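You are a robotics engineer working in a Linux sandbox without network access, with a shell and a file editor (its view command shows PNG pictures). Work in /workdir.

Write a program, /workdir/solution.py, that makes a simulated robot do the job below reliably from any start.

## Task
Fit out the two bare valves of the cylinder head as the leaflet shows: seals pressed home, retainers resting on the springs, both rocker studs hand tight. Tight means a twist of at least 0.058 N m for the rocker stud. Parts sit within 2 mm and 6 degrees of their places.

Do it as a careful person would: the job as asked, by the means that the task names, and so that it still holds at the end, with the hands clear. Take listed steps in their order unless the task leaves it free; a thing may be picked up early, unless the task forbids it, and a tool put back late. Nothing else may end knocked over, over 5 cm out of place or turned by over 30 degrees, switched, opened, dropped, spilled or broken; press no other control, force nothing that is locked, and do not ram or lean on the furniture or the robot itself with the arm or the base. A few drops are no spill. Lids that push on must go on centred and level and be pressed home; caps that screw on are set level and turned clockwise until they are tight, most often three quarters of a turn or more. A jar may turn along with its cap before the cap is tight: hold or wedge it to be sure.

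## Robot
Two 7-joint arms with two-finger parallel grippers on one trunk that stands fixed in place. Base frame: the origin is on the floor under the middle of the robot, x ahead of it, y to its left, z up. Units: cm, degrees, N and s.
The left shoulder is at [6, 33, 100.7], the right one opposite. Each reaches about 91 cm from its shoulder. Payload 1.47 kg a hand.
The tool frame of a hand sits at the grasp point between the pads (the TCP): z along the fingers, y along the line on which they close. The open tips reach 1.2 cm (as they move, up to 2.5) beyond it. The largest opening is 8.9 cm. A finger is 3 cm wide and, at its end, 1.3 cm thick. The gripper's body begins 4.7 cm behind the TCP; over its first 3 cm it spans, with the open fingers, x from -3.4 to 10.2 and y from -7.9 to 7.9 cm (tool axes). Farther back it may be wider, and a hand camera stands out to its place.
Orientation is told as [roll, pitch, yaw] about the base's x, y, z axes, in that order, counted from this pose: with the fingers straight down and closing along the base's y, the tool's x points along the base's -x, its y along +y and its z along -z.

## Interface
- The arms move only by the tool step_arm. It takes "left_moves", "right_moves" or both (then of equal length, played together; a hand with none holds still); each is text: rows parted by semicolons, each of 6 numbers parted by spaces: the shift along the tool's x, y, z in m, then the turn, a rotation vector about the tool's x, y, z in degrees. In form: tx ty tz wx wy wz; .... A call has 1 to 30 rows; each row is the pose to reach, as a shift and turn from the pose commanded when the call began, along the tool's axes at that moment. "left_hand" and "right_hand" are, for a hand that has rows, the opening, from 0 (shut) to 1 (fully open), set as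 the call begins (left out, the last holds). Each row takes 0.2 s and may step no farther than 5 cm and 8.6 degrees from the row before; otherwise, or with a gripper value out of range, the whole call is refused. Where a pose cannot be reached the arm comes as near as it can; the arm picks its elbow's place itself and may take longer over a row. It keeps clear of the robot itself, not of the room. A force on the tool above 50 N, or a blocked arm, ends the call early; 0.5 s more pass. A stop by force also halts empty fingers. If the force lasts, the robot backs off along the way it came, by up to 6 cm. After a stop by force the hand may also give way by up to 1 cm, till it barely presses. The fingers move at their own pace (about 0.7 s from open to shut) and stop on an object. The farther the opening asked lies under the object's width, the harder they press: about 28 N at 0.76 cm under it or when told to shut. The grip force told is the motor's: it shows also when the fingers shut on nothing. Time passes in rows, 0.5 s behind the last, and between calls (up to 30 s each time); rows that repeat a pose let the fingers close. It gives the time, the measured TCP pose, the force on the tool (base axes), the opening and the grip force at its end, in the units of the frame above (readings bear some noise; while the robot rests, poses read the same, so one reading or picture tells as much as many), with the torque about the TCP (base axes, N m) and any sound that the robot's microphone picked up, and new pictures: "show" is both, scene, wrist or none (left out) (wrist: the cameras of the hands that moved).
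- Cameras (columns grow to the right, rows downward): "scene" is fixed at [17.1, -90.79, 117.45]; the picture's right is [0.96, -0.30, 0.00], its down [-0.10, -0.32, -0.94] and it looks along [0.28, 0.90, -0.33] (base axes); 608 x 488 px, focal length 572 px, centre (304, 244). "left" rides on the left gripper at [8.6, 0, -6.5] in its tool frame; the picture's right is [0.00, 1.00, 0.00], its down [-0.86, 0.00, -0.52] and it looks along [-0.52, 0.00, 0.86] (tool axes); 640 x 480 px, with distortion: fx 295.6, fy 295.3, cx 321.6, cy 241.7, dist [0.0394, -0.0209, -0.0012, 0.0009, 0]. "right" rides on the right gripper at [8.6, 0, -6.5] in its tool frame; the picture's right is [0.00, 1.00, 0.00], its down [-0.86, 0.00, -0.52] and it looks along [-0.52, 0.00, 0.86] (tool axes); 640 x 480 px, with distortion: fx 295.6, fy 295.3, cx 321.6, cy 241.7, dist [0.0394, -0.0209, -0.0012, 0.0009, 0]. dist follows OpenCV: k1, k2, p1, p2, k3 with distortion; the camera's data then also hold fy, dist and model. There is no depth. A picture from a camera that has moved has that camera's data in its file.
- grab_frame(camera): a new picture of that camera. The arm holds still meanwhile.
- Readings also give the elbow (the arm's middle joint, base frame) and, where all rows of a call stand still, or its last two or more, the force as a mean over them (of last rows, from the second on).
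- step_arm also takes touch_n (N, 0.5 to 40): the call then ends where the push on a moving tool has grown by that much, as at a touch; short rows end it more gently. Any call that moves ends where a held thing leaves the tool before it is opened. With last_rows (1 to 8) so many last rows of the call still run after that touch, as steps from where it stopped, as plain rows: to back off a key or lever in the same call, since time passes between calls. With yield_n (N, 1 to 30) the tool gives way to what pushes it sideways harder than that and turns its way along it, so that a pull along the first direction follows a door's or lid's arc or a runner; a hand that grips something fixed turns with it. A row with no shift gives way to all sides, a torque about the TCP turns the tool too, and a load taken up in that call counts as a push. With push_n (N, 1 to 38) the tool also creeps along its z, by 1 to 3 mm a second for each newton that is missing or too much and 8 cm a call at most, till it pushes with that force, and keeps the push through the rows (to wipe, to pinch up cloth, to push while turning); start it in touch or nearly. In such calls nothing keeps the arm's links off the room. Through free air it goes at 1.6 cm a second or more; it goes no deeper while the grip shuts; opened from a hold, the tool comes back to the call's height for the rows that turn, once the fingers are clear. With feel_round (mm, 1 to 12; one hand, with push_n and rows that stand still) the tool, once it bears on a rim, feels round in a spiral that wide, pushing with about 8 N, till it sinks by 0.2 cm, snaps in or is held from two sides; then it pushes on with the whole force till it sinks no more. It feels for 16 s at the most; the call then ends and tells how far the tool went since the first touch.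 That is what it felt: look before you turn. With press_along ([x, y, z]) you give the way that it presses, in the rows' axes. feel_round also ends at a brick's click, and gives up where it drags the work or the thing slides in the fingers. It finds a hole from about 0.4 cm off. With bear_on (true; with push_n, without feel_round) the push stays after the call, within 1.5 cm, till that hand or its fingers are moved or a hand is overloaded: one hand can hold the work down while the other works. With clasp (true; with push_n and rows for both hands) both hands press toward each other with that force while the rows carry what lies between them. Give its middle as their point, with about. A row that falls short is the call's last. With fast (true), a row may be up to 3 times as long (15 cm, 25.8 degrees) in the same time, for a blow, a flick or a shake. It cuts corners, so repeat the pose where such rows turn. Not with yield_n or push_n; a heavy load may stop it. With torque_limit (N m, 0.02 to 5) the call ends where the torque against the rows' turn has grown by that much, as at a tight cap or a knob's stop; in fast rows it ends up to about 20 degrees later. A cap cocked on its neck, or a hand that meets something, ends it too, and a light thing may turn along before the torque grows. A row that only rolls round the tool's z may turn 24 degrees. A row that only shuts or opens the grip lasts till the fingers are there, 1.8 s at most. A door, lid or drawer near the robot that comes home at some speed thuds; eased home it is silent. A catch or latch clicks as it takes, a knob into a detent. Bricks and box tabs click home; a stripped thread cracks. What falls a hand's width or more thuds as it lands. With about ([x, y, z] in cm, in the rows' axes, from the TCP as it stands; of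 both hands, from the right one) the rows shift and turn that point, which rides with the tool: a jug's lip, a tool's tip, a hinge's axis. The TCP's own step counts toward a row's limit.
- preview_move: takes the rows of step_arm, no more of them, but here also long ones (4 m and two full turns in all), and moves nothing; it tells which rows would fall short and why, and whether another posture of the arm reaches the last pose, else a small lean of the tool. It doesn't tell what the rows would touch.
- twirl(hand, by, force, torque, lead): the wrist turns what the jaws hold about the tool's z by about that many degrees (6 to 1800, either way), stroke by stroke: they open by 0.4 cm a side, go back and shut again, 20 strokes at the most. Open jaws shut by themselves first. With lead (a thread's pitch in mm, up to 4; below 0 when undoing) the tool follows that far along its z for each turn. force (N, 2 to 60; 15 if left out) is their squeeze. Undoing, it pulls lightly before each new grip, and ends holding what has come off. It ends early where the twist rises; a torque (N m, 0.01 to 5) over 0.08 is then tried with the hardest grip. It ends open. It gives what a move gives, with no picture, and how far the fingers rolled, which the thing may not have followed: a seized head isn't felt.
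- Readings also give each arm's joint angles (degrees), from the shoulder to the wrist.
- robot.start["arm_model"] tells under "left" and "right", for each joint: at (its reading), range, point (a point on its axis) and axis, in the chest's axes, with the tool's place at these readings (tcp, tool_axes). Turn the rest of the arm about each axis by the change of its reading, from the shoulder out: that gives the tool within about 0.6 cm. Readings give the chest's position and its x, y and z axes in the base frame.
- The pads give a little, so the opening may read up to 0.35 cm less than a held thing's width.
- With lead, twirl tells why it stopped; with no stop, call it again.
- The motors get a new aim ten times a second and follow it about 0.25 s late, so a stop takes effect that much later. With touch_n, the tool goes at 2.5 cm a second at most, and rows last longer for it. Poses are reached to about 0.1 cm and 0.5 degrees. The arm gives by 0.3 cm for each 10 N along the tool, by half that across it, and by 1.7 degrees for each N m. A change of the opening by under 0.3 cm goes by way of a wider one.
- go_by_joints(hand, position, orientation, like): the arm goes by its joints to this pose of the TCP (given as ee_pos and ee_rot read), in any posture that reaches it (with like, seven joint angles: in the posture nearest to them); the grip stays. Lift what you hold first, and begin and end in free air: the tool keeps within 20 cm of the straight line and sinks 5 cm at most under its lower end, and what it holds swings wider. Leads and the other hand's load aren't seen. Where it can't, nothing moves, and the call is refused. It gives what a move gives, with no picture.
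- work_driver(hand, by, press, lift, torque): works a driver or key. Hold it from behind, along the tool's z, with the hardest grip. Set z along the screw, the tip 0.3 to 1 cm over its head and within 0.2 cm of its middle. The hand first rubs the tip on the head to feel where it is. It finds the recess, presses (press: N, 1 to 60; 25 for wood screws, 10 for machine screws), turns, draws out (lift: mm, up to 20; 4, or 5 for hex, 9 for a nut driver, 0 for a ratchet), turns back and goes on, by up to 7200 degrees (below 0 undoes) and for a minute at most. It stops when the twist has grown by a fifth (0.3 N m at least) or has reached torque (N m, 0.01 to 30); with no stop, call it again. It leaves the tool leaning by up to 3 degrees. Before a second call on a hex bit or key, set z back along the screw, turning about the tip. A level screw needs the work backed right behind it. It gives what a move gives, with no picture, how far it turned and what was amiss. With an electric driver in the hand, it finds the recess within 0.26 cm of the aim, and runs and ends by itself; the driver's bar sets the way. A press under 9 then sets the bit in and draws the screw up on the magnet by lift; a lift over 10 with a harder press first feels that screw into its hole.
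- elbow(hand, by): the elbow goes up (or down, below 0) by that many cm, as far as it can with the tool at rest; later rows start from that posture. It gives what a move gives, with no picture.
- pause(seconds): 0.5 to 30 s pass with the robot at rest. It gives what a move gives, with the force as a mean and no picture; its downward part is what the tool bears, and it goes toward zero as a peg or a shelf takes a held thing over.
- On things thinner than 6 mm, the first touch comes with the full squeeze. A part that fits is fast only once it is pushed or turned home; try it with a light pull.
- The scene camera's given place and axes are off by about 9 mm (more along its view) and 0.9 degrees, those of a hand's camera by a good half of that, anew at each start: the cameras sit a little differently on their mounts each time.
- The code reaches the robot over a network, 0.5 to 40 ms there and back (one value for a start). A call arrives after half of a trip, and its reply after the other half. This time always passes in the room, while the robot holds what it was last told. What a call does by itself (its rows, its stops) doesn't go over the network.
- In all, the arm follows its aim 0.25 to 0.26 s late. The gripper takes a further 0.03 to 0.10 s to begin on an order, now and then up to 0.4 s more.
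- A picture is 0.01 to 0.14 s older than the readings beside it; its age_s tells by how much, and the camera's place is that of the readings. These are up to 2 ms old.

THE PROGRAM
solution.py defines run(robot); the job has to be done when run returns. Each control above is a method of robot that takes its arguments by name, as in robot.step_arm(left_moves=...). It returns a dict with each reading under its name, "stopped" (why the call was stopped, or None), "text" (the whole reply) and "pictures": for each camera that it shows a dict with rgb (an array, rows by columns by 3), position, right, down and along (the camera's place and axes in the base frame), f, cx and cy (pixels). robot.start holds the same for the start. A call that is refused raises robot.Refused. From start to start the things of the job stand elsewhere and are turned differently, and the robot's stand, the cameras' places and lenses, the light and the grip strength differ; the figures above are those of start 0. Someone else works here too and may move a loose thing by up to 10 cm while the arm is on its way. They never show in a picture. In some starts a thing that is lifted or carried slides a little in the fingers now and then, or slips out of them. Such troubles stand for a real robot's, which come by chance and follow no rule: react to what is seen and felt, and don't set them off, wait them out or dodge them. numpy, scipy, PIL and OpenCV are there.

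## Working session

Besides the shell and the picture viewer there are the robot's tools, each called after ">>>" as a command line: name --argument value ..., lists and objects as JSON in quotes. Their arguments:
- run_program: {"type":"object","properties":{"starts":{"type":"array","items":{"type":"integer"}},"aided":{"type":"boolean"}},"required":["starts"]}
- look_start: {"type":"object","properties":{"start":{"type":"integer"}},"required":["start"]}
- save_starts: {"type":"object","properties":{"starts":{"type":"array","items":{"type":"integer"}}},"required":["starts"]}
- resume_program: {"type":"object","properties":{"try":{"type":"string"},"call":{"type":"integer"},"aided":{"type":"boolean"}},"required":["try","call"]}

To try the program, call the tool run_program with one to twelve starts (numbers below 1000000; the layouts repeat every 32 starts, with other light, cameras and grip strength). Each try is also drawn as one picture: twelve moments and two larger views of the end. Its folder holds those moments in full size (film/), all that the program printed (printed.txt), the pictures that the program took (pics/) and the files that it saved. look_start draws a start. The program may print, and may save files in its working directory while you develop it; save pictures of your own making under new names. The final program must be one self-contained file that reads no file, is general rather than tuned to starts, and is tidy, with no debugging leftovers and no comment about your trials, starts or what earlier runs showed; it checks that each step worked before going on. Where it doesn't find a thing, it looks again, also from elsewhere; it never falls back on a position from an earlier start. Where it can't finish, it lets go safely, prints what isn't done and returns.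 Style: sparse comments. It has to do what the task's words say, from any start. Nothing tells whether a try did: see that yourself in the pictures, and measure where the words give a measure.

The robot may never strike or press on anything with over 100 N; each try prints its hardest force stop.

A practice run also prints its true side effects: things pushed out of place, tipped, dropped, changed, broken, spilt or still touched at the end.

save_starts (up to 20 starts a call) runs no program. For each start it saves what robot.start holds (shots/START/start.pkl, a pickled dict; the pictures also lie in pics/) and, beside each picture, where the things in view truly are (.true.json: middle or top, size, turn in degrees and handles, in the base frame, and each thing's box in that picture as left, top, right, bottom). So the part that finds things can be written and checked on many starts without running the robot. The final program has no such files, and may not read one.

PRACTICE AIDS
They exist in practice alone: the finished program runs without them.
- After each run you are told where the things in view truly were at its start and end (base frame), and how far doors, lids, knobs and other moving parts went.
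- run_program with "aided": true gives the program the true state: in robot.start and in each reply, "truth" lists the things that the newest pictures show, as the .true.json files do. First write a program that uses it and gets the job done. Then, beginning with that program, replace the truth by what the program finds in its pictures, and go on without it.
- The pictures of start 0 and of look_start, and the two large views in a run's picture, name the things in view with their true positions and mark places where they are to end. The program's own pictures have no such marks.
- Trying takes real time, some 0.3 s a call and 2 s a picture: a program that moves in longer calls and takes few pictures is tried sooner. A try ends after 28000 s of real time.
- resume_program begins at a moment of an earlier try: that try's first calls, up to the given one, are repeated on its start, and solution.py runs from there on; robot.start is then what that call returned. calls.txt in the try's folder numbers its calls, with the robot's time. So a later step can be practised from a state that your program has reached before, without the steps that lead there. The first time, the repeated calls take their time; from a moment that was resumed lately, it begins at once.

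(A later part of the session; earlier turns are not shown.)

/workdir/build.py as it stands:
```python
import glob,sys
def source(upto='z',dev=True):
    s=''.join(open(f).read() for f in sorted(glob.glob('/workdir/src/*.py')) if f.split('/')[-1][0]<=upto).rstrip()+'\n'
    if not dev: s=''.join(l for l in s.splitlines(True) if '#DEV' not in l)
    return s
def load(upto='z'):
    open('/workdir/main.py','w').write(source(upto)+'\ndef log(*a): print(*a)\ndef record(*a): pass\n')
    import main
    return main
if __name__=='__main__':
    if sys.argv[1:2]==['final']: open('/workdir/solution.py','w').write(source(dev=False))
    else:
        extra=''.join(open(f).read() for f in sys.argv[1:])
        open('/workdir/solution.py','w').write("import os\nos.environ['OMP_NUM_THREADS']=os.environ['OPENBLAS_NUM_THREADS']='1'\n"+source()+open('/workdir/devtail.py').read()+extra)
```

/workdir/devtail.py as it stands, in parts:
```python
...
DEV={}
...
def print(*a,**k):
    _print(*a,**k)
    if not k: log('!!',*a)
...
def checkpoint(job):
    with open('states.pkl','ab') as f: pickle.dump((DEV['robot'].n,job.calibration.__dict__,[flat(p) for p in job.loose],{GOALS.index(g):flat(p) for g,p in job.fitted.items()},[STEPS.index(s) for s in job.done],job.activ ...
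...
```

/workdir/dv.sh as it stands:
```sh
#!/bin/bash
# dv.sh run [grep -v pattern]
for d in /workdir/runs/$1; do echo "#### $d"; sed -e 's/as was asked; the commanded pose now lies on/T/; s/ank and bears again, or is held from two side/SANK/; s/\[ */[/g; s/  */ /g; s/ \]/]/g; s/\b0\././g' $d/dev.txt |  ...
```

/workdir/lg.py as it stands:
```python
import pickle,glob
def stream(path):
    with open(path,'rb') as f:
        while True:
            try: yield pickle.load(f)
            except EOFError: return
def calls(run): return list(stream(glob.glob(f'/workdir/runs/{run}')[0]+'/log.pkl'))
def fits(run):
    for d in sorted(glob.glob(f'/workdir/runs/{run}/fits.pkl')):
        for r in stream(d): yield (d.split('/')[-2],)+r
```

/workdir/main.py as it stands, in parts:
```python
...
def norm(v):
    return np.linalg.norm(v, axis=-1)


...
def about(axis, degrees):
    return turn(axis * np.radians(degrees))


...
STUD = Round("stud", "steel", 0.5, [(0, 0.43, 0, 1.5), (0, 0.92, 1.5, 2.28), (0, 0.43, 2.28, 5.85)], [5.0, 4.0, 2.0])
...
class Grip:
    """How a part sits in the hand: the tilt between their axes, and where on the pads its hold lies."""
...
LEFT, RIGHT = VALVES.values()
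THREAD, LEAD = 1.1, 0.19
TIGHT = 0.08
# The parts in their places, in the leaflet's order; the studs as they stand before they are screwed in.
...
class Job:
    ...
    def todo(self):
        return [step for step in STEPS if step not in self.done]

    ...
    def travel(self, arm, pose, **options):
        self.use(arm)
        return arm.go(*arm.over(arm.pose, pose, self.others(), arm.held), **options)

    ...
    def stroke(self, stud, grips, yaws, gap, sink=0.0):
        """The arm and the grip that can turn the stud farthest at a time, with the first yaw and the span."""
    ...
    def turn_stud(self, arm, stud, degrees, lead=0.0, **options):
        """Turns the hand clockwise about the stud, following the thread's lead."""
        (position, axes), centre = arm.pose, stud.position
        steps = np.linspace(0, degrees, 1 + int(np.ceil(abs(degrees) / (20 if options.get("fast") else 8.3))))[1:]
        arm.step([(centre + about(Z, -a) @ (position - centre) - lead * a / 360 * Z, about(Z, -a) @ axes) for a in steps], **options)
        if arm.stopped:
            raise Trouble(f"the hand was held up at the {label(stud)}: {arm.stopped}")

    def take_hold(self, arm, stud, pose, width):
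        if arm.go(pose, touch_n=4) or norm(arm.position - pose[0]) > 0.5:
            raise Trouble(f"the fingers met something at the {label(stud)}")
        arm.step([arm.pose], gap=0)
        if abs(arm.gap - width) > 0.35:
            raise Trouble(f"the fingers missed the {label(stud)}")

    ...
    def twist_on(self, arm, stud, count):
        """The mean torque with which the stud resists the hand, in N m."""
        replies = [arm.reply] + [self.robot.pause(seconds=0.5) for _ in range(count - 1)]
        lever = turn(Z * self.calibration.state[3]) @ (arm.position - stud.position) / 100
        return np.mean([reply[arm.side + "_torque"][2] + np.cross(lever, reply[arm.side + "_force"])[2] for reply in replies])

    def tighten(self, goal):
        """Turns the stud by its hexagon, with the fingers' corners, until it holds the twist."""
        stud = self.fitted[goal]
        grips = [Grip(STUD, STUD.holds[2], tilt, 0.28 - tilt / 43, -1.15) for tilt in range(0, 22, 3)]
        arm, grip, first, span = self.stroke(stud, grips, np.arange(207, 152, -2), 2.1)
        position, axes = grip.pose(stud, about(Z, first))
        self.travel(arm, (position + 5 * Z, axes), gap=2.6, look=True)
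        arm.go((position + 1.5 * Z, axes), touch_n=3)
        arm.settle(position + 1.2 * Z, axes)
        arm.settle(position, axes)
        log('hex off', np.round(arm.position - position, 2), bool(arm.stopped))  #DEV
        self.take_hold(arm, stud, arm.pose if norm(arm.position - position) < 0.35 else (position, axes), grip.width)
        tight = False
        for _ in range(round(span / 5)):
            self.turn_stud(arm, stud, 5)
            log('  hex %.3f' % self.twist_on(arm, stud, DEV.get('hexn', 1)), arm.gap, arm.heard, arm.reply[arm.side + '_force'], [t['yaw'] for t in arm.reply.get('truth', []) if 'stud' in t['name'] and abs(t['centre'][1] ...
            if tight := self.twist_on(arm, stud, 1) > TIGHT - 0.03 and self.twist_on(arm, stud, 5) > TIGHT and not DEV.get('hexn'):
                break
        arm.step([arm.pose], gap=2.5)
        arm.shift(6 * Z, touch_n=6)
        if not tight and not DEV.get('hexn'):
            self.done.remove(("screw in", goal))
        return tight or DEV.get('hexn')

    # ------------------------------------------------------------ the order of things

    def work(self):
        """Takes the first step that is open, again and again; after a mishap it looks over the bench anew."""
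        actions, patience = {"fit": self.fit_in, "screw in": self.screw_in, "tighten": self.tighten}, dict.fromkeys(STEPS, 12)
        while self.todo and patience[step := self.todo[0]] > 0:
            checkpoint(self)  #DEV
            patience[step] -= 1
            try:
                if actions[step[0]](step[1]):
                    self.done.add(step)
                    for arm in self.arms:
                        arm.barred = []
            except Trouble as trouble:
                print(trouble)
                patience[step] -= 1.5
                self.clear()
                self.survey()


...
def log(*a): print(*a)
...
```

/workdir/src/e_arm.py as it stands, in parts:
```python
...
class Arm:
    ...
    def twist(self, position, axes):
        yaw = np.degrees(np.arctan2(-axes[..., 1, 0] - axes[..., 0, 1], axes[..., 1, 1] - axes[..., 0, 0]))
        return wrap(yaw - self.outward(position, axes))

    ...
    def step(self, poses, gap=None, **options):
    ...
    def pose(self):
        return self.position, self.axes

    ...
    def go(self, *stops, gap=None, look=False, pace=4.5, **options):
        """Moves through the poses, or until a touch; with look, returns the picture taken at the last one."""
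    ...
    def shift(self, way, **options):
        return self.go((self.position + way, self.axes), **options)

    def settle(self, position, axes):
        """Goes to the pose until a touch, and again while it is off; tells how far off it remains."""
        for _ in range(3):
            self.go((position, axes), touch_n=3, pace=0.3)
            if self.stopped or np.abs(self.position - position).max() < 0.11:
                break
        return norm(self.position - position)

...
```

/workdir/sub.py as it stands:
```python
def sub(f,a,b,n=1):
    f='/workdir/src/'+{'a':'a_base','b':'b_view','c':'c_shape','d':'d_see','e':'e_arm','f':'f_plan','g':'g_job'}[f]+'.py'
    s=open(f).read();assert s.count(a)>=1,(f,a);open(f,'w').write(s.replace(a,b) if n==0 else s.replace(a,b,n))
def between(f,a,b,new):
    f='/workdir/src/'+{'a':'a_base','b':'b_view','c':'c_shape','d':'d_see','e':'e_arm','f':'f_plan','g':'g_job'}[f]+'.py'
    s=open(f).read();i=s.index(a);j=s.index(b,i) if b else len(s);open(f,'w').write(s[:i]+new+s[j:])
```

>>> run_program --starts '[14,1,18]' --aided true

```text
start 14: the program ran to its end; ended at 719 s after 286 calls; force stops 0; side effects: none; picture: runs/019_start14/film.png
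truly, at the start (base frame, cm): brass spring seat middle [53.5, 12.2, 76.0], turned 90.0 degrees; black valve spring middle [46.6, -5.8, 74.5], turned -90.0 degrees; silver spring retainer middle [53.5, -13.9, 75.8], turned 90.0 degrees; brass spring seat middle [53.5, 7.6, 76.0], turned 90.0 degrees; black valve spring middle [47.5, -17.9, 75.5], turned -166.0 degrees; silver spring retainer middle [53.5, -18.5, 75.8], turned 90.0 degrees; red spring shim middle [53.5, 17.0, 75.7], turned 90.0 degrees; black guide plate middle [54.3, -32.2, 76.4], turned -90.0 degrees; blue stem seal middle [45.8, -24.2, 73.7], turned -96.0 degrees; rocker stud middle [47.4, -37.9, 75.9], turned 137.0 degrees; blue stem seal middle [59.4, -0.7, 73.7], turned -139.0 degrees; rocker stud middle [58.0, -15.8, 75.9], turned 174.0 degrees
truly, at the end (base frame, cm): brass spring seat middle [53.5, 12.2, 76.0], turned 90.0 degrees; black valve spring middle [46.6, -5.8, 74.5], turned -90.0 degrees; silver spring retainer middle [53.5, -13.9, 75.8], turned 90.0 degrees; brass spring seat middle [53.5, 7.6, 76.0], turned 90.0 degrees; black valve spring middle [47.5, -17.9, 75.5], turned -166.0 degrees; silver spring retainer middle [53.5, -18.5, 75.8], turned 90.0 degrees; red spring shim middle [53.5, 17.0, 75.7], turned 90.0 degrees; black guide plate middle [76.2, -3.4, 87.0], turned -91.0 degrees; blue stem seal middle [45.8, -24.2, 73.7], turned -96.0 degrees; rocker stud middle [75.1, -1.0, 88.2], turned 174.0 degrees; blue stem seal middle [59.4, -0.7, 73.7], turned -139.0 degrees; rocker stud middle [58.0, -15.8, 75.9], turned 174.0 degrees; white mailer right front ear middle [49.3, 54.7, 73.1], turned to -0.0 degrees (shut 90.0, open 0.0); white mailer front wall middle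 [49.2, 65.0, 73.1], turned to 0.0 degrees (shut 90.0, open 0.0)
truly, parts that move: white mailer right front ear turns from 90 (shut) to 0 (open) degrees: -0 at the start, -0 to -0 on the way, -0 at the end; white mailer front wall turns from 90 (shut) to 0 (open) degrees: 0 at the start, 0 to 0 on the way, 0 at the end; white mailer right inner wall turns from 90 (shut) to 0 (open) degrees: -0 at the start, -0 to -0 on the way, -0 at the end; white mailer right wall top turns from 90 (shut) to 0 (open) degrees: -0 at the start, -0 to -0 on the way, -0 at the end; white mailer right outer wall turns from 90 (shut) to 0 (open) degrees: -0 at the start, -0 to -0 on the way, -0 at the end
the guide plate slipped from the fingers
the fingers missed the left stud
the fingers missed the left stud
the fingers missed the left stud
the fingers missed the left stud
the fingers missed the left stud
not done: tighten the left stud

start 1: the program ran to its end; ended at 514 s after 259 calls; force stops 0; side effects: none; picture: runs/019_start1/film.png
truly, at the start (base frame, cm): brass spring seat middle [33.5, 27.2, 76.0], turned 90.0 degrees; black valve spring middle [24.8, -6.5, 75.5], turned -36.0 degrees; silver spring retainer middle [33.5, 1.1, 75.8], turned 90.0 degrees; brass spring seat middle [33.5, 22.6, 76.0], turned 90.0 degrees; black valve spring middle [40.6, 33.7, 75.5], turned 78.0 degrees; silver spring retainer middle [33.6, -9.9, 75.1], turned 99.0 degrees; red spring shim middle [33.5, 32.0, 75.7], turned 90.0 degrees; black guide plate middle [34.3, -17.2, 76.4], turned -90.0 degrees; blue stem seal middle [39.0, -1.9, 73.7], turned 42.0 degrees; rocker stud middle [37.4, 17.6, 75.9], turned -65.0 degrees; blue stem seal middle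 [26.8, -13.8, 73.7], turned -54.0 degrees; rocker stud middle [39.2, -17.3, 75.9], turned 2.0 degrees; white mailer right inner wall middle [37.5, 61.6, 73.1], turned to -0.0 degrees (shut 90.0, open 0.0); white mailer right wall top middle [37.5, 65.0, 73.1], turned to -0.0 degrees (shut 90.0, open 0.0)
truly, at the end (base frame, cm): brass spring seat middle [33.5, 27.2, 76.0], turned 90.0 degrees; black valve spring middle [24.8, -6.5, 75.5], turned -36.0 degrees; silver spring retainer middle [33.5, 1.1, 75.8], turned 90.0 degrees; brass spring seat middle [33.5, 22.6, 76.0], turned 90.0 degrees; black valve spring middle [40.6, 33.7, 75.5], turned 78.0 degrees; silver spring retainer middle [33.6, -9.9, 75.1], turned 99.0 degrees; red spring shim middle [33.5, 32.0, 75.7], turned 90.0 degrees; black guide plate middle [56.3, 11.5, 87.0], turned -90.0 degrees; blue stem seal middle [39.0, -1.9, 73.7], turned 42.0 degrees; rocker stud middle [55.1, 14.0, 88.2], turned -25.0 degrees; blue stem seal middle [26.8, -13.8, 73.7], turned -54.0 degrees; rocker stud middle [39.2, -17.3, 75.9], turned 2.0 degrees; black cover nut middle [47.5, -53.4, 82.7], turned -90.0 degrees; black cover nut middle [45.7, -62.3, 82.7], turned -90.0 degrees; gold pump cover middle [47.5, -58.0, 81.4], turned -90.0 degrees; black cover nut middle [49.2, -62.3, 82.7], turned -90.0 degrees
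truly, parts that move: white mailer right inner wall turns from 90 (shut) to 0 (open) degrees: -0 at the start, -0 to -0 on the way, -0 at the end; white mailer right wall top turns from 90 (shut) to 0 (open) degrees: -0 at the start, -0 to -0 on the way, -0 at the end; white mailer right front ear turns from 90 (shut) to 0 (open) degrees: -0 at the start, -0 to -0 on the way, -0 at the end; white mailer right outer wall turns from 90 (shut) to 0 (open) degrees: -0 at the start, -0 to -0 on the way, -0 at the end
the fingers met something at the left stud
the fingers met something at the left stud
the fingers met something at the left stud

start 18: the program ran to its end; ended at 398 s after 240 calls; force stops 0; side effects: none; picture: runs/019_start18/film.png
truly, at the start (base frame, cm): brass spring seat middle [53.5, 17.2, 76.0], turned 90.0 degrees; black valve spring middle [46.1, -18.0, 75.5], turned 65.0 degrees; silver spring retainer middle [53.0, -6.9, 75.1], turned 90.0 degrees; brass spring seat middle [54.4, 6.4, 75.3], turned 87.0 degrees; black valve spring middle [45.6, -1.5, 75.5], turned -121.0 degrees; silver spring retainer middle [54.3, -17.5, 75.1], turned 121.0 degrees; red spring shim middle [53.5, 22.0, 75.7], turned 90.0 degrees; black guide plate middle [54.3, -27.2, 76.4], turned -90.0 degrees; blue stem seal middle [57.6, 0.9, 73.7], turned -90.0 degrees; rocker stud middle [60.4, -36.0, 75.9], turned -75.0 degrees; blue stem seal middle [57.4, 18.3, 73.7], turned 2.0 degrees; rocker stud middle [48.5, 15.8, 75.9], turned -158.0 degrees
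truly, at the end (base frame, cm): brass spring seat middle [53.5, 17.2, 76.0], turned 90.0 degrees; black valve spring middle [46.1, -18.0, 75.5], turned 65.0 degrees; silver spring retainer middle [53.0, -6.9, 75.1], turned 90.0 degrees; brass spring seat middle [54.4, 6.4, 75.3], turned 87.0 degrees; black valve spring middle [45.6, -1.5, 75.5], turned -121.0 degrees; silver spring retainer middle [54.3, -17.5, 75.1], turned 121.0 degrees; red spring shim middle [53.5, 22.0, 75.7], turned 90.0 degrees; black guide plate middle [76.2, 1.6, 87.0], turned -90.0 degrees; blue stem seal middle [57.6, 0.9, 73.7], turned -90.0 degrees; rocker stud middle [60.4, -36.0, 75.9], turned -75.0 degrees; blue stem seal middle [57.4, 18.3, 73.7], turned 2.0 degrees; rocker stud middle [75.1, 4.0, 88.2], turned -163.0 degrees
truly, parts that move: white mailer right front ear turns from 90 (shut) to 0 (open) degrees: -0 at the start, -0 to -0 on the way, -0 at the end; white mailer right inner wall turns from 90 (shut) to 0 (open) degrees: -0 at the start, -0 to -0 on the way, -0 at the end
```

```bash
cd /workdir; ./dv.sh '019_*' ' low | pick |held' | cut -c1-150
```

```text
#### /workdir/runs/019_start1
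 14 35 survey [4, 3, 15, 15, 3, 1, 1, 2, 13, 16, 2, 3] [50.51 6.04 84.15] shim1.36 seal1.08 seal1.02 seat1.23 seat1.06 late0.93 ring0.94 ring0.90 stud
 17 64 felt True 84.25 84.15
 18 65 plan == guide plate [-16.9 -23.2 -8.2] left b6 e0.6/1.6 c0.8(.1,.5,.2) t5 gap1.3 way2 
 24 76 grip 6.60/6.52 27.7 [-.3, -.7, .6]
 31 86 placed guide plate h7 s0.58 d [.12 -.04 -.] at [4.72 5.54 2.2] l0.1 ERR [.02 .06 -.] l0
 31 86 plan == stud [-13.1 11.7 -8.3] left b0 e4.5/.0 c0.4(.0,.4,.0) t0 gap1.3 way2 
 37 97 grip .96/.86 28.1 [.5, .6, -.1]
 46 111 placed stud h4 s0.40 d [-. .01 .01] at [4.6 7.92 2.16] l0.9 ERR [-. -.04 -.01] l0
 46 111 stroke [('left', 0, 240, 165)]
118 255 placed stud h4 s0.44 d [-.01 -.03 .03] at [4.62 7.91 1.08] l0.6 ERR [-.01 -.08 .] l0
118 255 screwed T [.03 .04 .03] l0
118 255 stroke [('left', 0, 201, 48)]
123 262 hex off [.03 . .49] True
124 263 !! the fingers met something at the left stud
139 299 survey [1, 1, 9, 10, 2, 2, 1, 2, 10, 11, 3, 1] [50.49 6.05 84.23] shim1.45 seal1.07 seal1.05 seat1.26 seat1.23 ring1.01 ring0.90 stud0.82 iner
139 299 stroke [('right', 0, 201, 48)]
145 319 hex off [.15 -.09 .66] True
146 320 !! the fingers met something at the left stud
161 358 survey [1, 5, 10, 12, 4, 7, 6, 5, 14, 14, 2, 4] [50.5 6.04 84.24] shim1.46 seal1.06 seal1.03 seat1.13 seat1.10 ring0.99 ring0.93 stud0.78 iner
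161 358 stroke [('left', 0, 201, 48)]
167 379 hex off [.11 -.14 .54] True
168 380 !! the fingers met something at the left stud
183 418 survey [2, 3, 10, 13, 3, 6, 3, 5, 15, 12, 5, 3] [50.5 6.04 84.24] shim1.45 seal1.07 seal1.03 seat1.26 seat1.20 ring1.01 ring0.91 stud0.79 iner
183 418 stroke [('right', 0, 201, 48)]
188 441 hex off [-.02 -.05 .03] False
194 447 hex .128 1.96 [.1, -4.0, .6] [-22.0]
202 454 hex .079 2.01 [2.5, -.1, -.9] [-22.0]
210 462 hex .067 2.01 [.7, -2.3, 1.3] [-22.0]
218 470 hex .052 1.93 [.6, -3.1, -.1] [-22.0]
226 478 hex -.148 1.9 [1.4, -1.9, .6] [-22.0]
230 482 hex -.049 1.83 [-1.5, -5.2, 1.3] [-21.0]
234 485 hex -.036 1.79 [-2.5, -4.1, 1.4] [-21.0]
238 489 hex .020 1.76 [-1.3, -2.1, .6] [-21.0]
242 493 hex .093 1.76 [-1.4, -3.0, .2] [-22.0]
250 501 hex .189 1.76 [-1.7, -5.0, .2] [-24.0]
259 514 end real 752 cpu 76
#### /workdir/runs/019_start14
 14 37 survey [5, 4, 16, 15, 4, 3, 3, 2, 17, 13, 3, 1] [70.44 -9.01 84.16] shim1.40 seal1.06 seal1.04 seat1.19 seat1.02 late0.97 ring0.88 ring0.66 stu
 17 62 felt True 84.24 84.16
 18 63 plan == guide plate [-16.9 -23.2 -8.2] right b25 e1.0/2.6 c2.0(.8,.3,.6) t25 gap1.3 way2 
 26 80 grip 6.59/6.52 25.9 [-.7, .6, .1]
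 28 83 !! the guide plate slipped from the fingers
 42 119 survey [4, 2, 13, 16, 4, 4, 1, 1, 11, 12, 2, 2] [70.43 -8.99 84.22] shim1.44 seal1.03 seal1.00 seat1.22 seat1.21 late0.97 ring0.87 ring0.67 st
 42 119 plan == guide plate [-12. -21.1 -11.] right b32 e1.2/2.6 c3.6(.9,1.7,.7) t31 gap1.3 way5 
 48 151 grip 6.60/6.52 25.7 [-.5, .4, 1.3]
 57 166 placed guide plate h7 s0.77 d [.06 -.03 -.] at [4.67 5.57 2.2] l0.4 ERR [.06 -.05 .] l0
 57 166 plan == stud [-23.1 -28.9 -8.3] right b25 e4.5/-.2 c1.0(.4,.3,.3) t24 gap1.3 way2 
 62 182 grip .96/.86 25.6 [1.3, .7, .0]
 70 199 placed stud h4 s0.36 d [.05 .01 -.03] at [4.7 7.92 2.12] l1.4 ERR [.05 -.03 -.05] l0
 70 199 stroke [('right', 32, 265, 120)]
167 370 placed stud h7 s0.49 d [.02 .01 .01] at [4.65 8. 1.06] l0.9 ERR [.02 -.04 -.02] l0
167 370 screwed T [.02 .08 .03] l0
167 370 stroke [('right', 18, 205, 50)]
171 378 hex off [.03 .06 .16] True
173 380 !! the fingers missed the left stud
188 419 survey [7, 5, 13, 12, 6, 3, 7, 5, 15, 13, 4, 4] [70.42 -8.99 84.23] shim1.45 seal1.07 seal1.06 seat1.07 seat1.07 ring0.93 ring0.68 stud0.78 in
188 419 stroke [('right', 18, 205, 50)]
194 448 hex off [-.08 -.01 .07] False
196 449 !! the fingers missed the left stud
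211 488 survey [7, 6, 15, 16, 4, 5, 2, 4, 11, 15, 3, 6] [70.43 -8.99 84.21] shim1.43 seal1.04 seal1.00 seat1.21 seat1.20 ring0.88 ring0.68 stud0.80 in
211 488 stroke [('right', 18, 205, 50)]
219 524 hex off [-.06 -.05 .03] False
221 526 !! the fingers missed the left stud
236 564 survey [5, 4, 15, 13, 4, 3, 4, 2, 15, 11, 4, 1] [70.43 -8.99 84.22] shim1.40 seal1.05 seal1.03 seat1.20 seat1.05 ring0.88 ring0.66 stud0.78 in
236 564 stroke [('right', 18, 205, 50)]
242 590 hex off [-.02 .05 .05] False
244 592 !! the fingers missed the left stud
259 629 survey [3, 4, 14, 10, 2, 4, 1, 1, 9, 11, 2, 2] [70.43 -8.99 84.23] shim1.44 seal1.03 seal1.02 seat1.22 seat1.19 ring0.88 ring0.68 stud0.79 ine
259 629 stroke [('right', 18, 205, 50)]
266 656 hex off [-.03 -.04 .01] False
268 658 !! the fingers missed the left stud
283 698 survey [3, 6, 12, 13, 5, 7, 8, 4, 15, 13, 3, 4] [70.44 -8.99 84.22] shim1.45 seal1.06 seal1.06 seat1.08 seat1.07 ring0.95 ring0.69 stud0.78 in
286 719 !! not done: tighten the left stud
286 719 end real 989 cpu 138
#### /workdir/runs/019_start18
 14 38 survey [4, 3, 15, 14, 3, 2, 3, 2, 16, 13, 2, 1] [70.55 -3.9 84.15] shim1.43 seal1.02 seal0.97 seat1.19 seat1.16 late0.89 ring0.99 ring0.96 stud
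 17 64 felt True 84.23 84.15
 18 65 plan == guide plate [-16.9 -23.2 -8.1] right b32 e1.2/2.6 c2.5(.9,.5,.7) t31 gap1.3 way2 
 25 82 grip 6.60/6.52 27.8 [-.4, .8, -.3]
 32 94 placed guide plate h7 s0.74 d [.07 -.02 -.] at [4.67 5.56 2.2] l0.2 ERR [.07 -.03 .] l0
 32 94 plan == stud [-21.9 19.8 -8.2] left b18 e4.5/-.2 c1.3(.3,.2,.5) t17 gap1.3 way2 
 39 114 grip .93/.86 28.1 [-.4, .5, .6]
 48 129 placed stud h8 s0.41 d [.02 .03 .] at [4.64 7.94 2.15] l0.9 ERR [.02 -.02 -.02] l0
 48 129 stroke [('left', 25, 215, 115)]
150 303 placed stud h6 s0.53 d [-.01 .01 .01] at [4.61 7.93 1.06] l0.8 ERR [-.01 -.04 -.02] l0
150 303 screwed T [.02 .01 .03] l0
150 303 stroke [('left', 12, 203, 50)]
157 312 hex off [-.12 .03 -.15] False
163 317 hex .204 1.76 [-3.2, -1.3, .3] [-158.0]
171 325 hex .213 1.79 [-2.0, -1.7, .6] [-160.0]
179 333 hex .217 1.9 [-2.7, -1.2, .8] [-161.0]
187 341 hex .243 1.91 [-5.3, -.6, 1.6] [-162.0]
195 348 hex .244 1.91 [-8.3, .9, 3.9] [-162.0]
203 356 hex .212 1.97 [-10.6, 2.0, 3.7] [-163.0]
211 364 hex -.020 1.94 [-13.0, 5.5, 3.2] [-163.0]
215 368 hex .038 1.85 [-12.9, 3.2, 3.8] [-163.0]
223 376 hex .115 1.74 [-14.9, 4.4, 3.1] [-163.0]
231 383 hex .162 1.72 [-18.2, 6.4, 4.0] [-163.0]
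240 398 end real 612 cpu 35
```

```bash
cd /workdir; grep -n "def finger_points" -A14 src/*.py | cut -c1-170; python3 - <<'E'
from lg import *
import numpy as np
for r,y in (('019_start1',14),('019_start18',4),('019_start14',-1)):
    print(r); prev=None
    for n,name,kw,o in calls(r):
        t=[t for t in o.get('truth',[]) if 'stud' in t['name'] and t['centre'][2]>85]
        if t and t[0]['centre'][2]<88.35:
            s=(t[0]['yaw'])
            if s!=prev: print(n,s,end=' | ')
            prev=s
    print()
for n,name,kw,o in calls('019_start14'):
    if n in (172,173,195,196,221,244,268): print(n,o['right_finger_gap'],o['right_force'],o['right_ee_pos'],o['right_ee_rot'])
E
```

```text
src/d_see.py:15:def finger_points(gap, across=(-1.5, -0.75, 0, 0.75, 1.5), heights=(0, 0.5, 1, 1.5, 2.2, 3, 3.8, 4.6, 5.4, 6.2)):
src/d_see.py-16-    """Points on both fingers, in the tool's frame."""
src/d_see.py-17-    return np.array([(x * (1 - 0.05 * h * out), side * (gap / 2 + out * (0.63 + 0.45 * h)), tip_reach(gap) - h)
src/d_see.py-18-                     for side in (-1, 1) for x in across for h in heights for out in (0, 1)])
src/d_see.py-19-
src/d_see.py-20-
src/d_see.py-21-class Sight:
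src/d_see.py-22-    """What a view shows of edges and of the parts' colours."""
src/d_see.py-23-
src/d_see.py-24-    BLURS = (0, 1.2, 2.5)
src/d_see.py-25-    WOOD = np.array([(x, y, TABLE) for x in (-26, -24, -22, -11.5) for y in range(-36, 37, 3)], float)
src/d_see.py-26-    RACK = np.array([(x, y, RACK_TOP) for x in (-19.2, -14.8) for y in range(-19, 29, 2)], float)
src/d_see.py-27-    DECK = np.array([(x, y, 0) for x in (-3.6, 2.5, 7.8) for y in range(-21, 22, 3)], float)
src/d_see.py-28-
src/d_see.py-29-    def __init__(self, view):
019_start1
105 106.0 | 110 -17.0 | 115 -18.0 | 191 -22.0 | 226 -21.0 | 239 -22.0 | 247 -24.0 | 253 -25.0 | 
019_start18
132 -22.0 | 137 -137.0 | 142 -153.0 | 147 -154.0 | 160 -158.0 | 162 -159.0 | 168 -160.0 | 170 -161.0 | 184 -162.0 | 195 -163.0 | 
019_start14
149 -18.0 | 154 -138.0 | 158 -139.0 | 159 173.0 | 268 174.0 | 
172 2.61 [-0.4, 0.0, -0.9] [73.44, -1.8, 89.6] [0.1, 18.2, -155.0]
173 0.93 [-1.1, -2.1, 6.3] [73.45, -1.76, 89.8] [0.3, 18.6, -155.1]
195 2.57 [-0.1, 0.0, -0.3] [73.2, -1.87, 89.55] [-0.2, 18.1, -155.2]
196 0.93 [-1.9, -0.9, 2.3] [73.25, -1.8, 89.83] [-0.2, 18.3, -155.1]
221 0.92 [-2.9, -2.1, 5.5] [73.33, -1.92, 89.77] [0.1, 18.2, -154.9]
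244 0.9 [-0.9, -1.7, 4.8] [73.39, -1.9, 90.01] [0.1, 18.2, -154.8]
268 0.91 [-2.8, -1.9, 4.1] [73.38, -1.89, 89.69] [0.3, 18.4, -155.2]
```

```bash
cd /workdir; cat > e1.py <<'E'
from sub import *
between('g','    def tighten(self, goal):','    # ------------------------------------------------------------ the order','''    def tighten(self, goal):
        """Turns the stud by its hexagon until it holds the twist. Only the fingers' corners fit in beside the plate's riser."""
        stud = self.fitted[goal]
        grips = [Grip(STUD, STUD.holds[2], tilt, 0.28 - tilt / 43, -1.15) for tilt in range(0, 22, 3)]
        arm, grip, first, span = self.stroke(stud, grips, np.arange(194, 146, -2) + 18 * (stud.position[1] < LEFT - 1), 2.1)
        position, axes = grip.pose(stud, about(Z, first))
        self.travel(arm, (position + 5 * Z, axes), gap=2.6, look=True)
        arm.go((position + 1.3 * Z, axes), touch_n=3)
        for back in (0, 0.05, 0.1, 0.15):
            arm.settle(position + 0.9 * Z - back * X, axes)
            arm.go((position - 0.7 * Z - back * X, axes), touch_n=3, pace=0.2)
            log('hex off', np.round(arm.position - position, 2), bool(arm.stopped), arm.reply[arm.side + '_force'])  #DEV
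            if arm.position[2] < position[2]:
                break
            arm.shift(0.5 * Z)
        self.take_hold(arm, stud, (arm.position + 0.08 * Z, arm.axes), grip.width)
        tight = False
        for _ in range(round(span / 4.6)):
            self.turn_stud(arm, stud, 4.6)
            log('  hex %.3f' % self.twist_on(arm, stud, 1), arm.gap, arm.heard, arm.reply[arm.side + '_force'], [t['yaw'] for t in arm.reply.get('truth', []) if 'stud' in t['name'] and abs(t['centre'][1] - self.calibration.state[1] - stud.position[1]) < 1])  #DEV
            if tight := self.twist_on(arm, stud, 1) > TIGHT - 0.02 and self.twist_on(arm, stud, 5) > TIGHT:
                break
        arm.step([arm.pose], gap=2.4)
        arm.shift(6 * Z, touch_n=6)
        if not tight:
            self.done.remove(("screw in", goal))
        return tight

''')
sub('g','TIGHT = 0.08','TIGHT = 0.1')
sub('g','''        if arm.go(pose, touch_n=4) or norm(arm.position - pose[0]) > 0.5:
''','''        arm.go(pose, touch_n=4)
        if norm(arm.position - pose[0]) > 0.5:
''')
sub('g','''        while self.todo and patience[step := self.todo[0]] > 0:
            checkpoint(self)  #DEV
''','''        while steps := [step for step in self.todo if patience[step] > 0 or step[0] != "tighten"]:
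            if patience[step := steps[0]] <= 0:
                break
            checkpoint(self)  #DEV
''')
E
python3 e1.py; python3 build.py
```

```text
(no output)
```

>>> run_program --starts '[14,3,8]' --aided true

```text
start 14: the program ran to its end; ended at 408 s after 105 calls; force stops 0; side effects: none; picture: runs/020_start14/film.png
truly, at the start (base frame, cm): brass spring seat middle [53.5, 12.2, 76.0], turned 90.0 degrees; black valve spring middle [46.6, -5.8, 74.5], turned -90.0 degrees; silver spring retainer middle [53.5, -13.9, 75.8], turned 90.0 degrees; brass spring seat middle [53.5, 7.6, 76.0], turned 90.0 degrees; black valve spring middle [47.5, -17.9, 75.5], turned -166.0 degrees; silver spring retainer middle [53.5, -18.5, 75.8], turned 90.0 degrees; red spring shim middle [53.5, 17.0, 75.7], turned 90.0 degrees; black guide plate middle [54.3, -32.2, 76.4], turned -90.0 degrees; blue stem seal middle [45.8, -24.2, 73.7], turned -96.0 degrees; rocker stud middle [47.4, -37.9, 75.9], turned 137.0 degrees; blue stem seal middle [59.4, -0.7, 73.7], turned -139.0 degrees; rocker stud middle [58.0, -15.8, 75.9], turned 174.0 degrees
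truly, at the end (base frame, cm): brass spring seat middle [53.5, 12.2, 76.0], turned 90.0 degrees; black valve spring middle [46.6, -5.8, 74.5], turned -90.0 degrees; silver spring retainer middle [53.5, -13.9, 75.8], turned 90.0 degrees; brass spring seat middle [53.5, 7.6, 76.0], turned 90.0 degrees; black valve spring middle [47.5, -17.9, 75.5], turned -166.0 degrees; silver spring retainer middle [53.5, -18.5, 75.8], turned 90.0 degrees; red spring shim middle [68.9, -9.0, 84.3], turned -163.0 degrees; black guide plate middle [54.3, -32.2, 76.4], turned -90.0 degrees; blue stem seal middle [45.8, -24.2, 73.7], turned -96.0 degrees; rocker stud middle [47.4, -37.9, 75.9], turned 137.0 degrees; blue stem seal middle [59.4, -0.7, 73.7], turned -139.0 degrees; rocker stud middle [58.0, -15.8, 75.9], turned 174.0 degrees; white mailer right front ear middle [49.3, 54.7, 73.1], turned to -0.0 degrees (shut 90.0, open 0.0); white mailer front wall middle [49.2, 65.0, 73.1], turned to 0.0 degrees (shut 90.0, open 0.0)
truly, parts that move: white mailer right front ear turns from 90 (shut) to 0 (open) degrees: -0 at the start, -0 to -0 on the way, -0 at the end; white mailer front wall turns from 90 (shut) to 0 (open) degrees: 0 at the start, 0 to 0 on the way, 0 at the end; white mailer right inner wall turns from 90 (shut) to 0 (open) degrees: -0 at the start, -0 to -0 on the way, -0 at the end; white mailer right wall top turns from 90 (shut) to 0 (open) degrees: -0 at the start, -0 to -0 on the way, -0 at the end; white mailer right outer wall turns from 90 (shut) to 0 (open) degrees: -0 at the start, -0 to -0 on the way, -0 at the end
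the shim slipped from the fingers
there is no way to take the shim
there is no way to take the shim
there is no way to take the shim
there is no way to take the shim
the left arm was held up: out of reach
not done: fit the shim, fit the guide plate, fit the left seat, fit the right seat, fit the left stud, fit the right stud, screw in the left stud, screw in the right stud, tighten the left stud, tighten the right stud, fit the left seal, fit the right seal, fit the left spring, fit the right spring, fit the left retainer, fit the right retainer

start 3: the program ran to its end; ended at 411 s after 155 calls; force stops 0; side effects: none; picture: runs/020_start3/film.png
truly, at the start (base frame, cm): brass spring seat middle [43.5, 22.2, 76.0], turned 90.0 degrees; black valve spring middle [39.6, 32.8, 75.5], turned 160.0 degrees; silver spring retainer middle [43.5, -3.9, 75.8], turned 90.0 degrees; brass spring seat middle [43.5, 17.6, 76.0], turned 90.0 degrees; black valve spring middle [36.7, 19.1, 75.5], turned -174.0 degrees; silver spring retainer middle [43.5, -8.5, 75.8], turned 90.0 degrees; red spring shim middle [43.5, 27.0, 75.7], turned 90.0 degrees; black guide plate middle [44.3, -22.2, 76.4], turned -90.0 degrees; blue stem seal middle [35.5, 4.5, 73.7], turned 23.0 degrees; rocker stud middle [35.9, 10.7, 73.8], turned 101.0 degrees; blue stem seal middle [34.6, 28.6, 73.7], turned 107.0 degrees; rocker stud middle [50.1, -26.0, 75.9], turned -16.0 degrees; valve gear leaflet middle [89.0, 1.0, 98.3], turned -89.0 degrees
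truly, at the end (base frame, cm): brass spring seat middle [60.5, 4.2, 84.6], turned 120.0 degrees; black valve spring middle [39.6, 32.8, 75.5], turned 160.0 degrees; silver spring retainer middle [43.5, -3.9, 75.8], turned 90.0 degrees; brass spring seat middle [60.5, 9.0, 84.7], turned 177.0 degrees; black valve spring middle [36.7, 19.1, 75.5], turned -174.0 degrees; silver spring retainer middle [43.5, -8.5, 75.8], turned 90.0 degrees; black guide plate middle [66.3, 6.6, 87.0], turned -90.0 degrees; blue stem seal middle [35.5, 4.5, 73.7], turned 23.0 degrees; rocker stud middle [36.5, -15.0, 75.9], turned -35.0 degrees; blue stem seal middle [34.6, 28.6, 73.7], turned 107.0 degrees; rocker stud middle [65.1, 9.0, 89.3], turned -43.0 degrees; white mailer right front ear middle [39.3, 64.8, 73.1], turned to -0.0 degrees (shut 90.0, open 0.0); white mailer right inner wall middle [47.5, 56.6, 73.1], turned to -0.0 degrees (shut 90.0, open 0.0); white mailer right outer wall middle [47.5, 63.5, 73.1], turned to -0.0 degrees (shut 90.0, open 0.0)
truly, parts that move: white mailer right front ear turns from 90 (shut) to 0 (open) degrees: -0 at the start, -0 to -0 on the way, -0 at the end; white mailer right inner wall turns from 90 (shut) to 0 (open) degrees: -0 at the start, -0 to -0 on the way, -0 at the end; white mailer right wall top turns from 90 (shut) to 0 (open) degrees: -0 at the start, -0 to -0 on the way, -0 at the end; white mailer right outer wall turns from 90 (shut) to 0 (open) degrees: -0 at the start, -0 to -0 on the way, -0 at the end
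the stud is not where it was
the right arm was held up: out of reach
the left arm was held up: out of reach
the left arm was held up: out of reach
not done: fit the left stud, fit the right stud, screw in the left stud, screw in the right stud, tighten the left stud, tighten the right stud, fit the left seal, fit the right seal, fit the left spring, fit the right spring, fit the left retainer, fit the right retainer

start 8: the program ran to its end; ended at 447 s after 130 calls; force stops 0; side effects: none; picture: runs/020_start8/film.png
truly, at the start (base frame, cm): brass spring seat middle [38.5, 17.2, 76.0], turned 90.0 degrees; black valve spring middle [32.6, -29.1, 75.5], turned 99.0 degrees; silver spring retainer middle [38.5, -8.9, 75.8], turned 90.0 degrees; brass spring seat middle [38.5, 12.6, 76.0], turned 90.0 degrees; black valve spring middle [44.0, -3.0, 74.5], turned 89.0 degrees; silver spring retainer middle [38.0, -18.0, 75.1], turned 87.0 degrees; red spring shim middle [38.5, 22.0, 75.7], turned 90.0 degrees; black guide plate middle [39.3, -28.0, 76.4], turned -90.0 degrees; blue stem seal middle [33.7, -1.5, 73.7], turned 163.0 degrees; rocker stud middle [37.9, -36.0, 75.9], turned 67.0 degrees; blue stem seal middle [31.0, -16.3, 73.7], turned 156.0 degrees; rocker stud middle [44.9, 7.1, 75.9], turned 171.0 degrees
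truly, at the end (base frame, cm): brass spring seat middle [38.5, 17.2, 76.0], turned 90.0 degrees; black valve spring middle [32.6, -29.1, 75.5], turned 99.0 degrees; silver spring retainer middle [38.5, -8.9, 75.8], turned 90.0 degrees; brass spring seat middle [38.5, 12.6, 76.0], turned 90.0 degrees; black valve spring middle [44.0, -3.0, 74.5], turned 89.0 degrees; silver spring retainer middle [38.0, -18.0, 75.1], turned 87.0 degrees; red spring shim middle [55.5, 3.9, 84.3], turned -166.0 degrees; black guide plate middle [62.2, 3.2, 86.4], turned -99.0 degrees; blue stem seal middle [33.7, -1.5, 73.7], turned 163.0 degrees; rocker stud middle [37.9, -36.0, 75.9], turned 67.0 degrees; blue stem seal middle [31.0, -16.3, 73.7], turned 156.0 degrees; rocker stud middle [44.9, 7.1, 75.9], turned 171.0 degrees; yellow nut driver middle [59.5, -52.0, 80.4], turned -90.0 degrees; gold pump cover middle [52.5, -68.0, 81.4], turned -90.0 degrees; blue gear housing middle [52.5, -68.0, 79.2], turned -90.0 degrees
truly, parts that move: white mailer right front ear turns from 90 (shut) to 0 (open) degrees: -0 at the start, -0 to -0 on the way, -0 at the end; white mailer right inner wall turns from 90 (shut) to 0 (open) degrees: -0 at the start, -0 to -0 on the way, -0 at the end; white mailer right wall top turns from 90 (shut) to 0 (open) degrees: -0 at the start, -0 to -0 on the way, -0 at the end; white mailer right outer wall turns from 90 (shut) to 0 (open) degrees: -0 at the start, -0 to -0 on the way, -0 at the end
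the guide plate slipped from the fingers
no guide plate is in sight
no guide plate is in sight
no guide plate is in sight
no guide plate is in sight
not done: fit the guide plate, fit the left seat, fit the right seat, fit the left stud, fit the right stud, screw in the left stud, screw in the right stud, tighten the left stud, tighten the right stud, fit the left seal, fit the right seal, fit the left spring, fit the right spring, fit the left retainer, fit the right retainer
```

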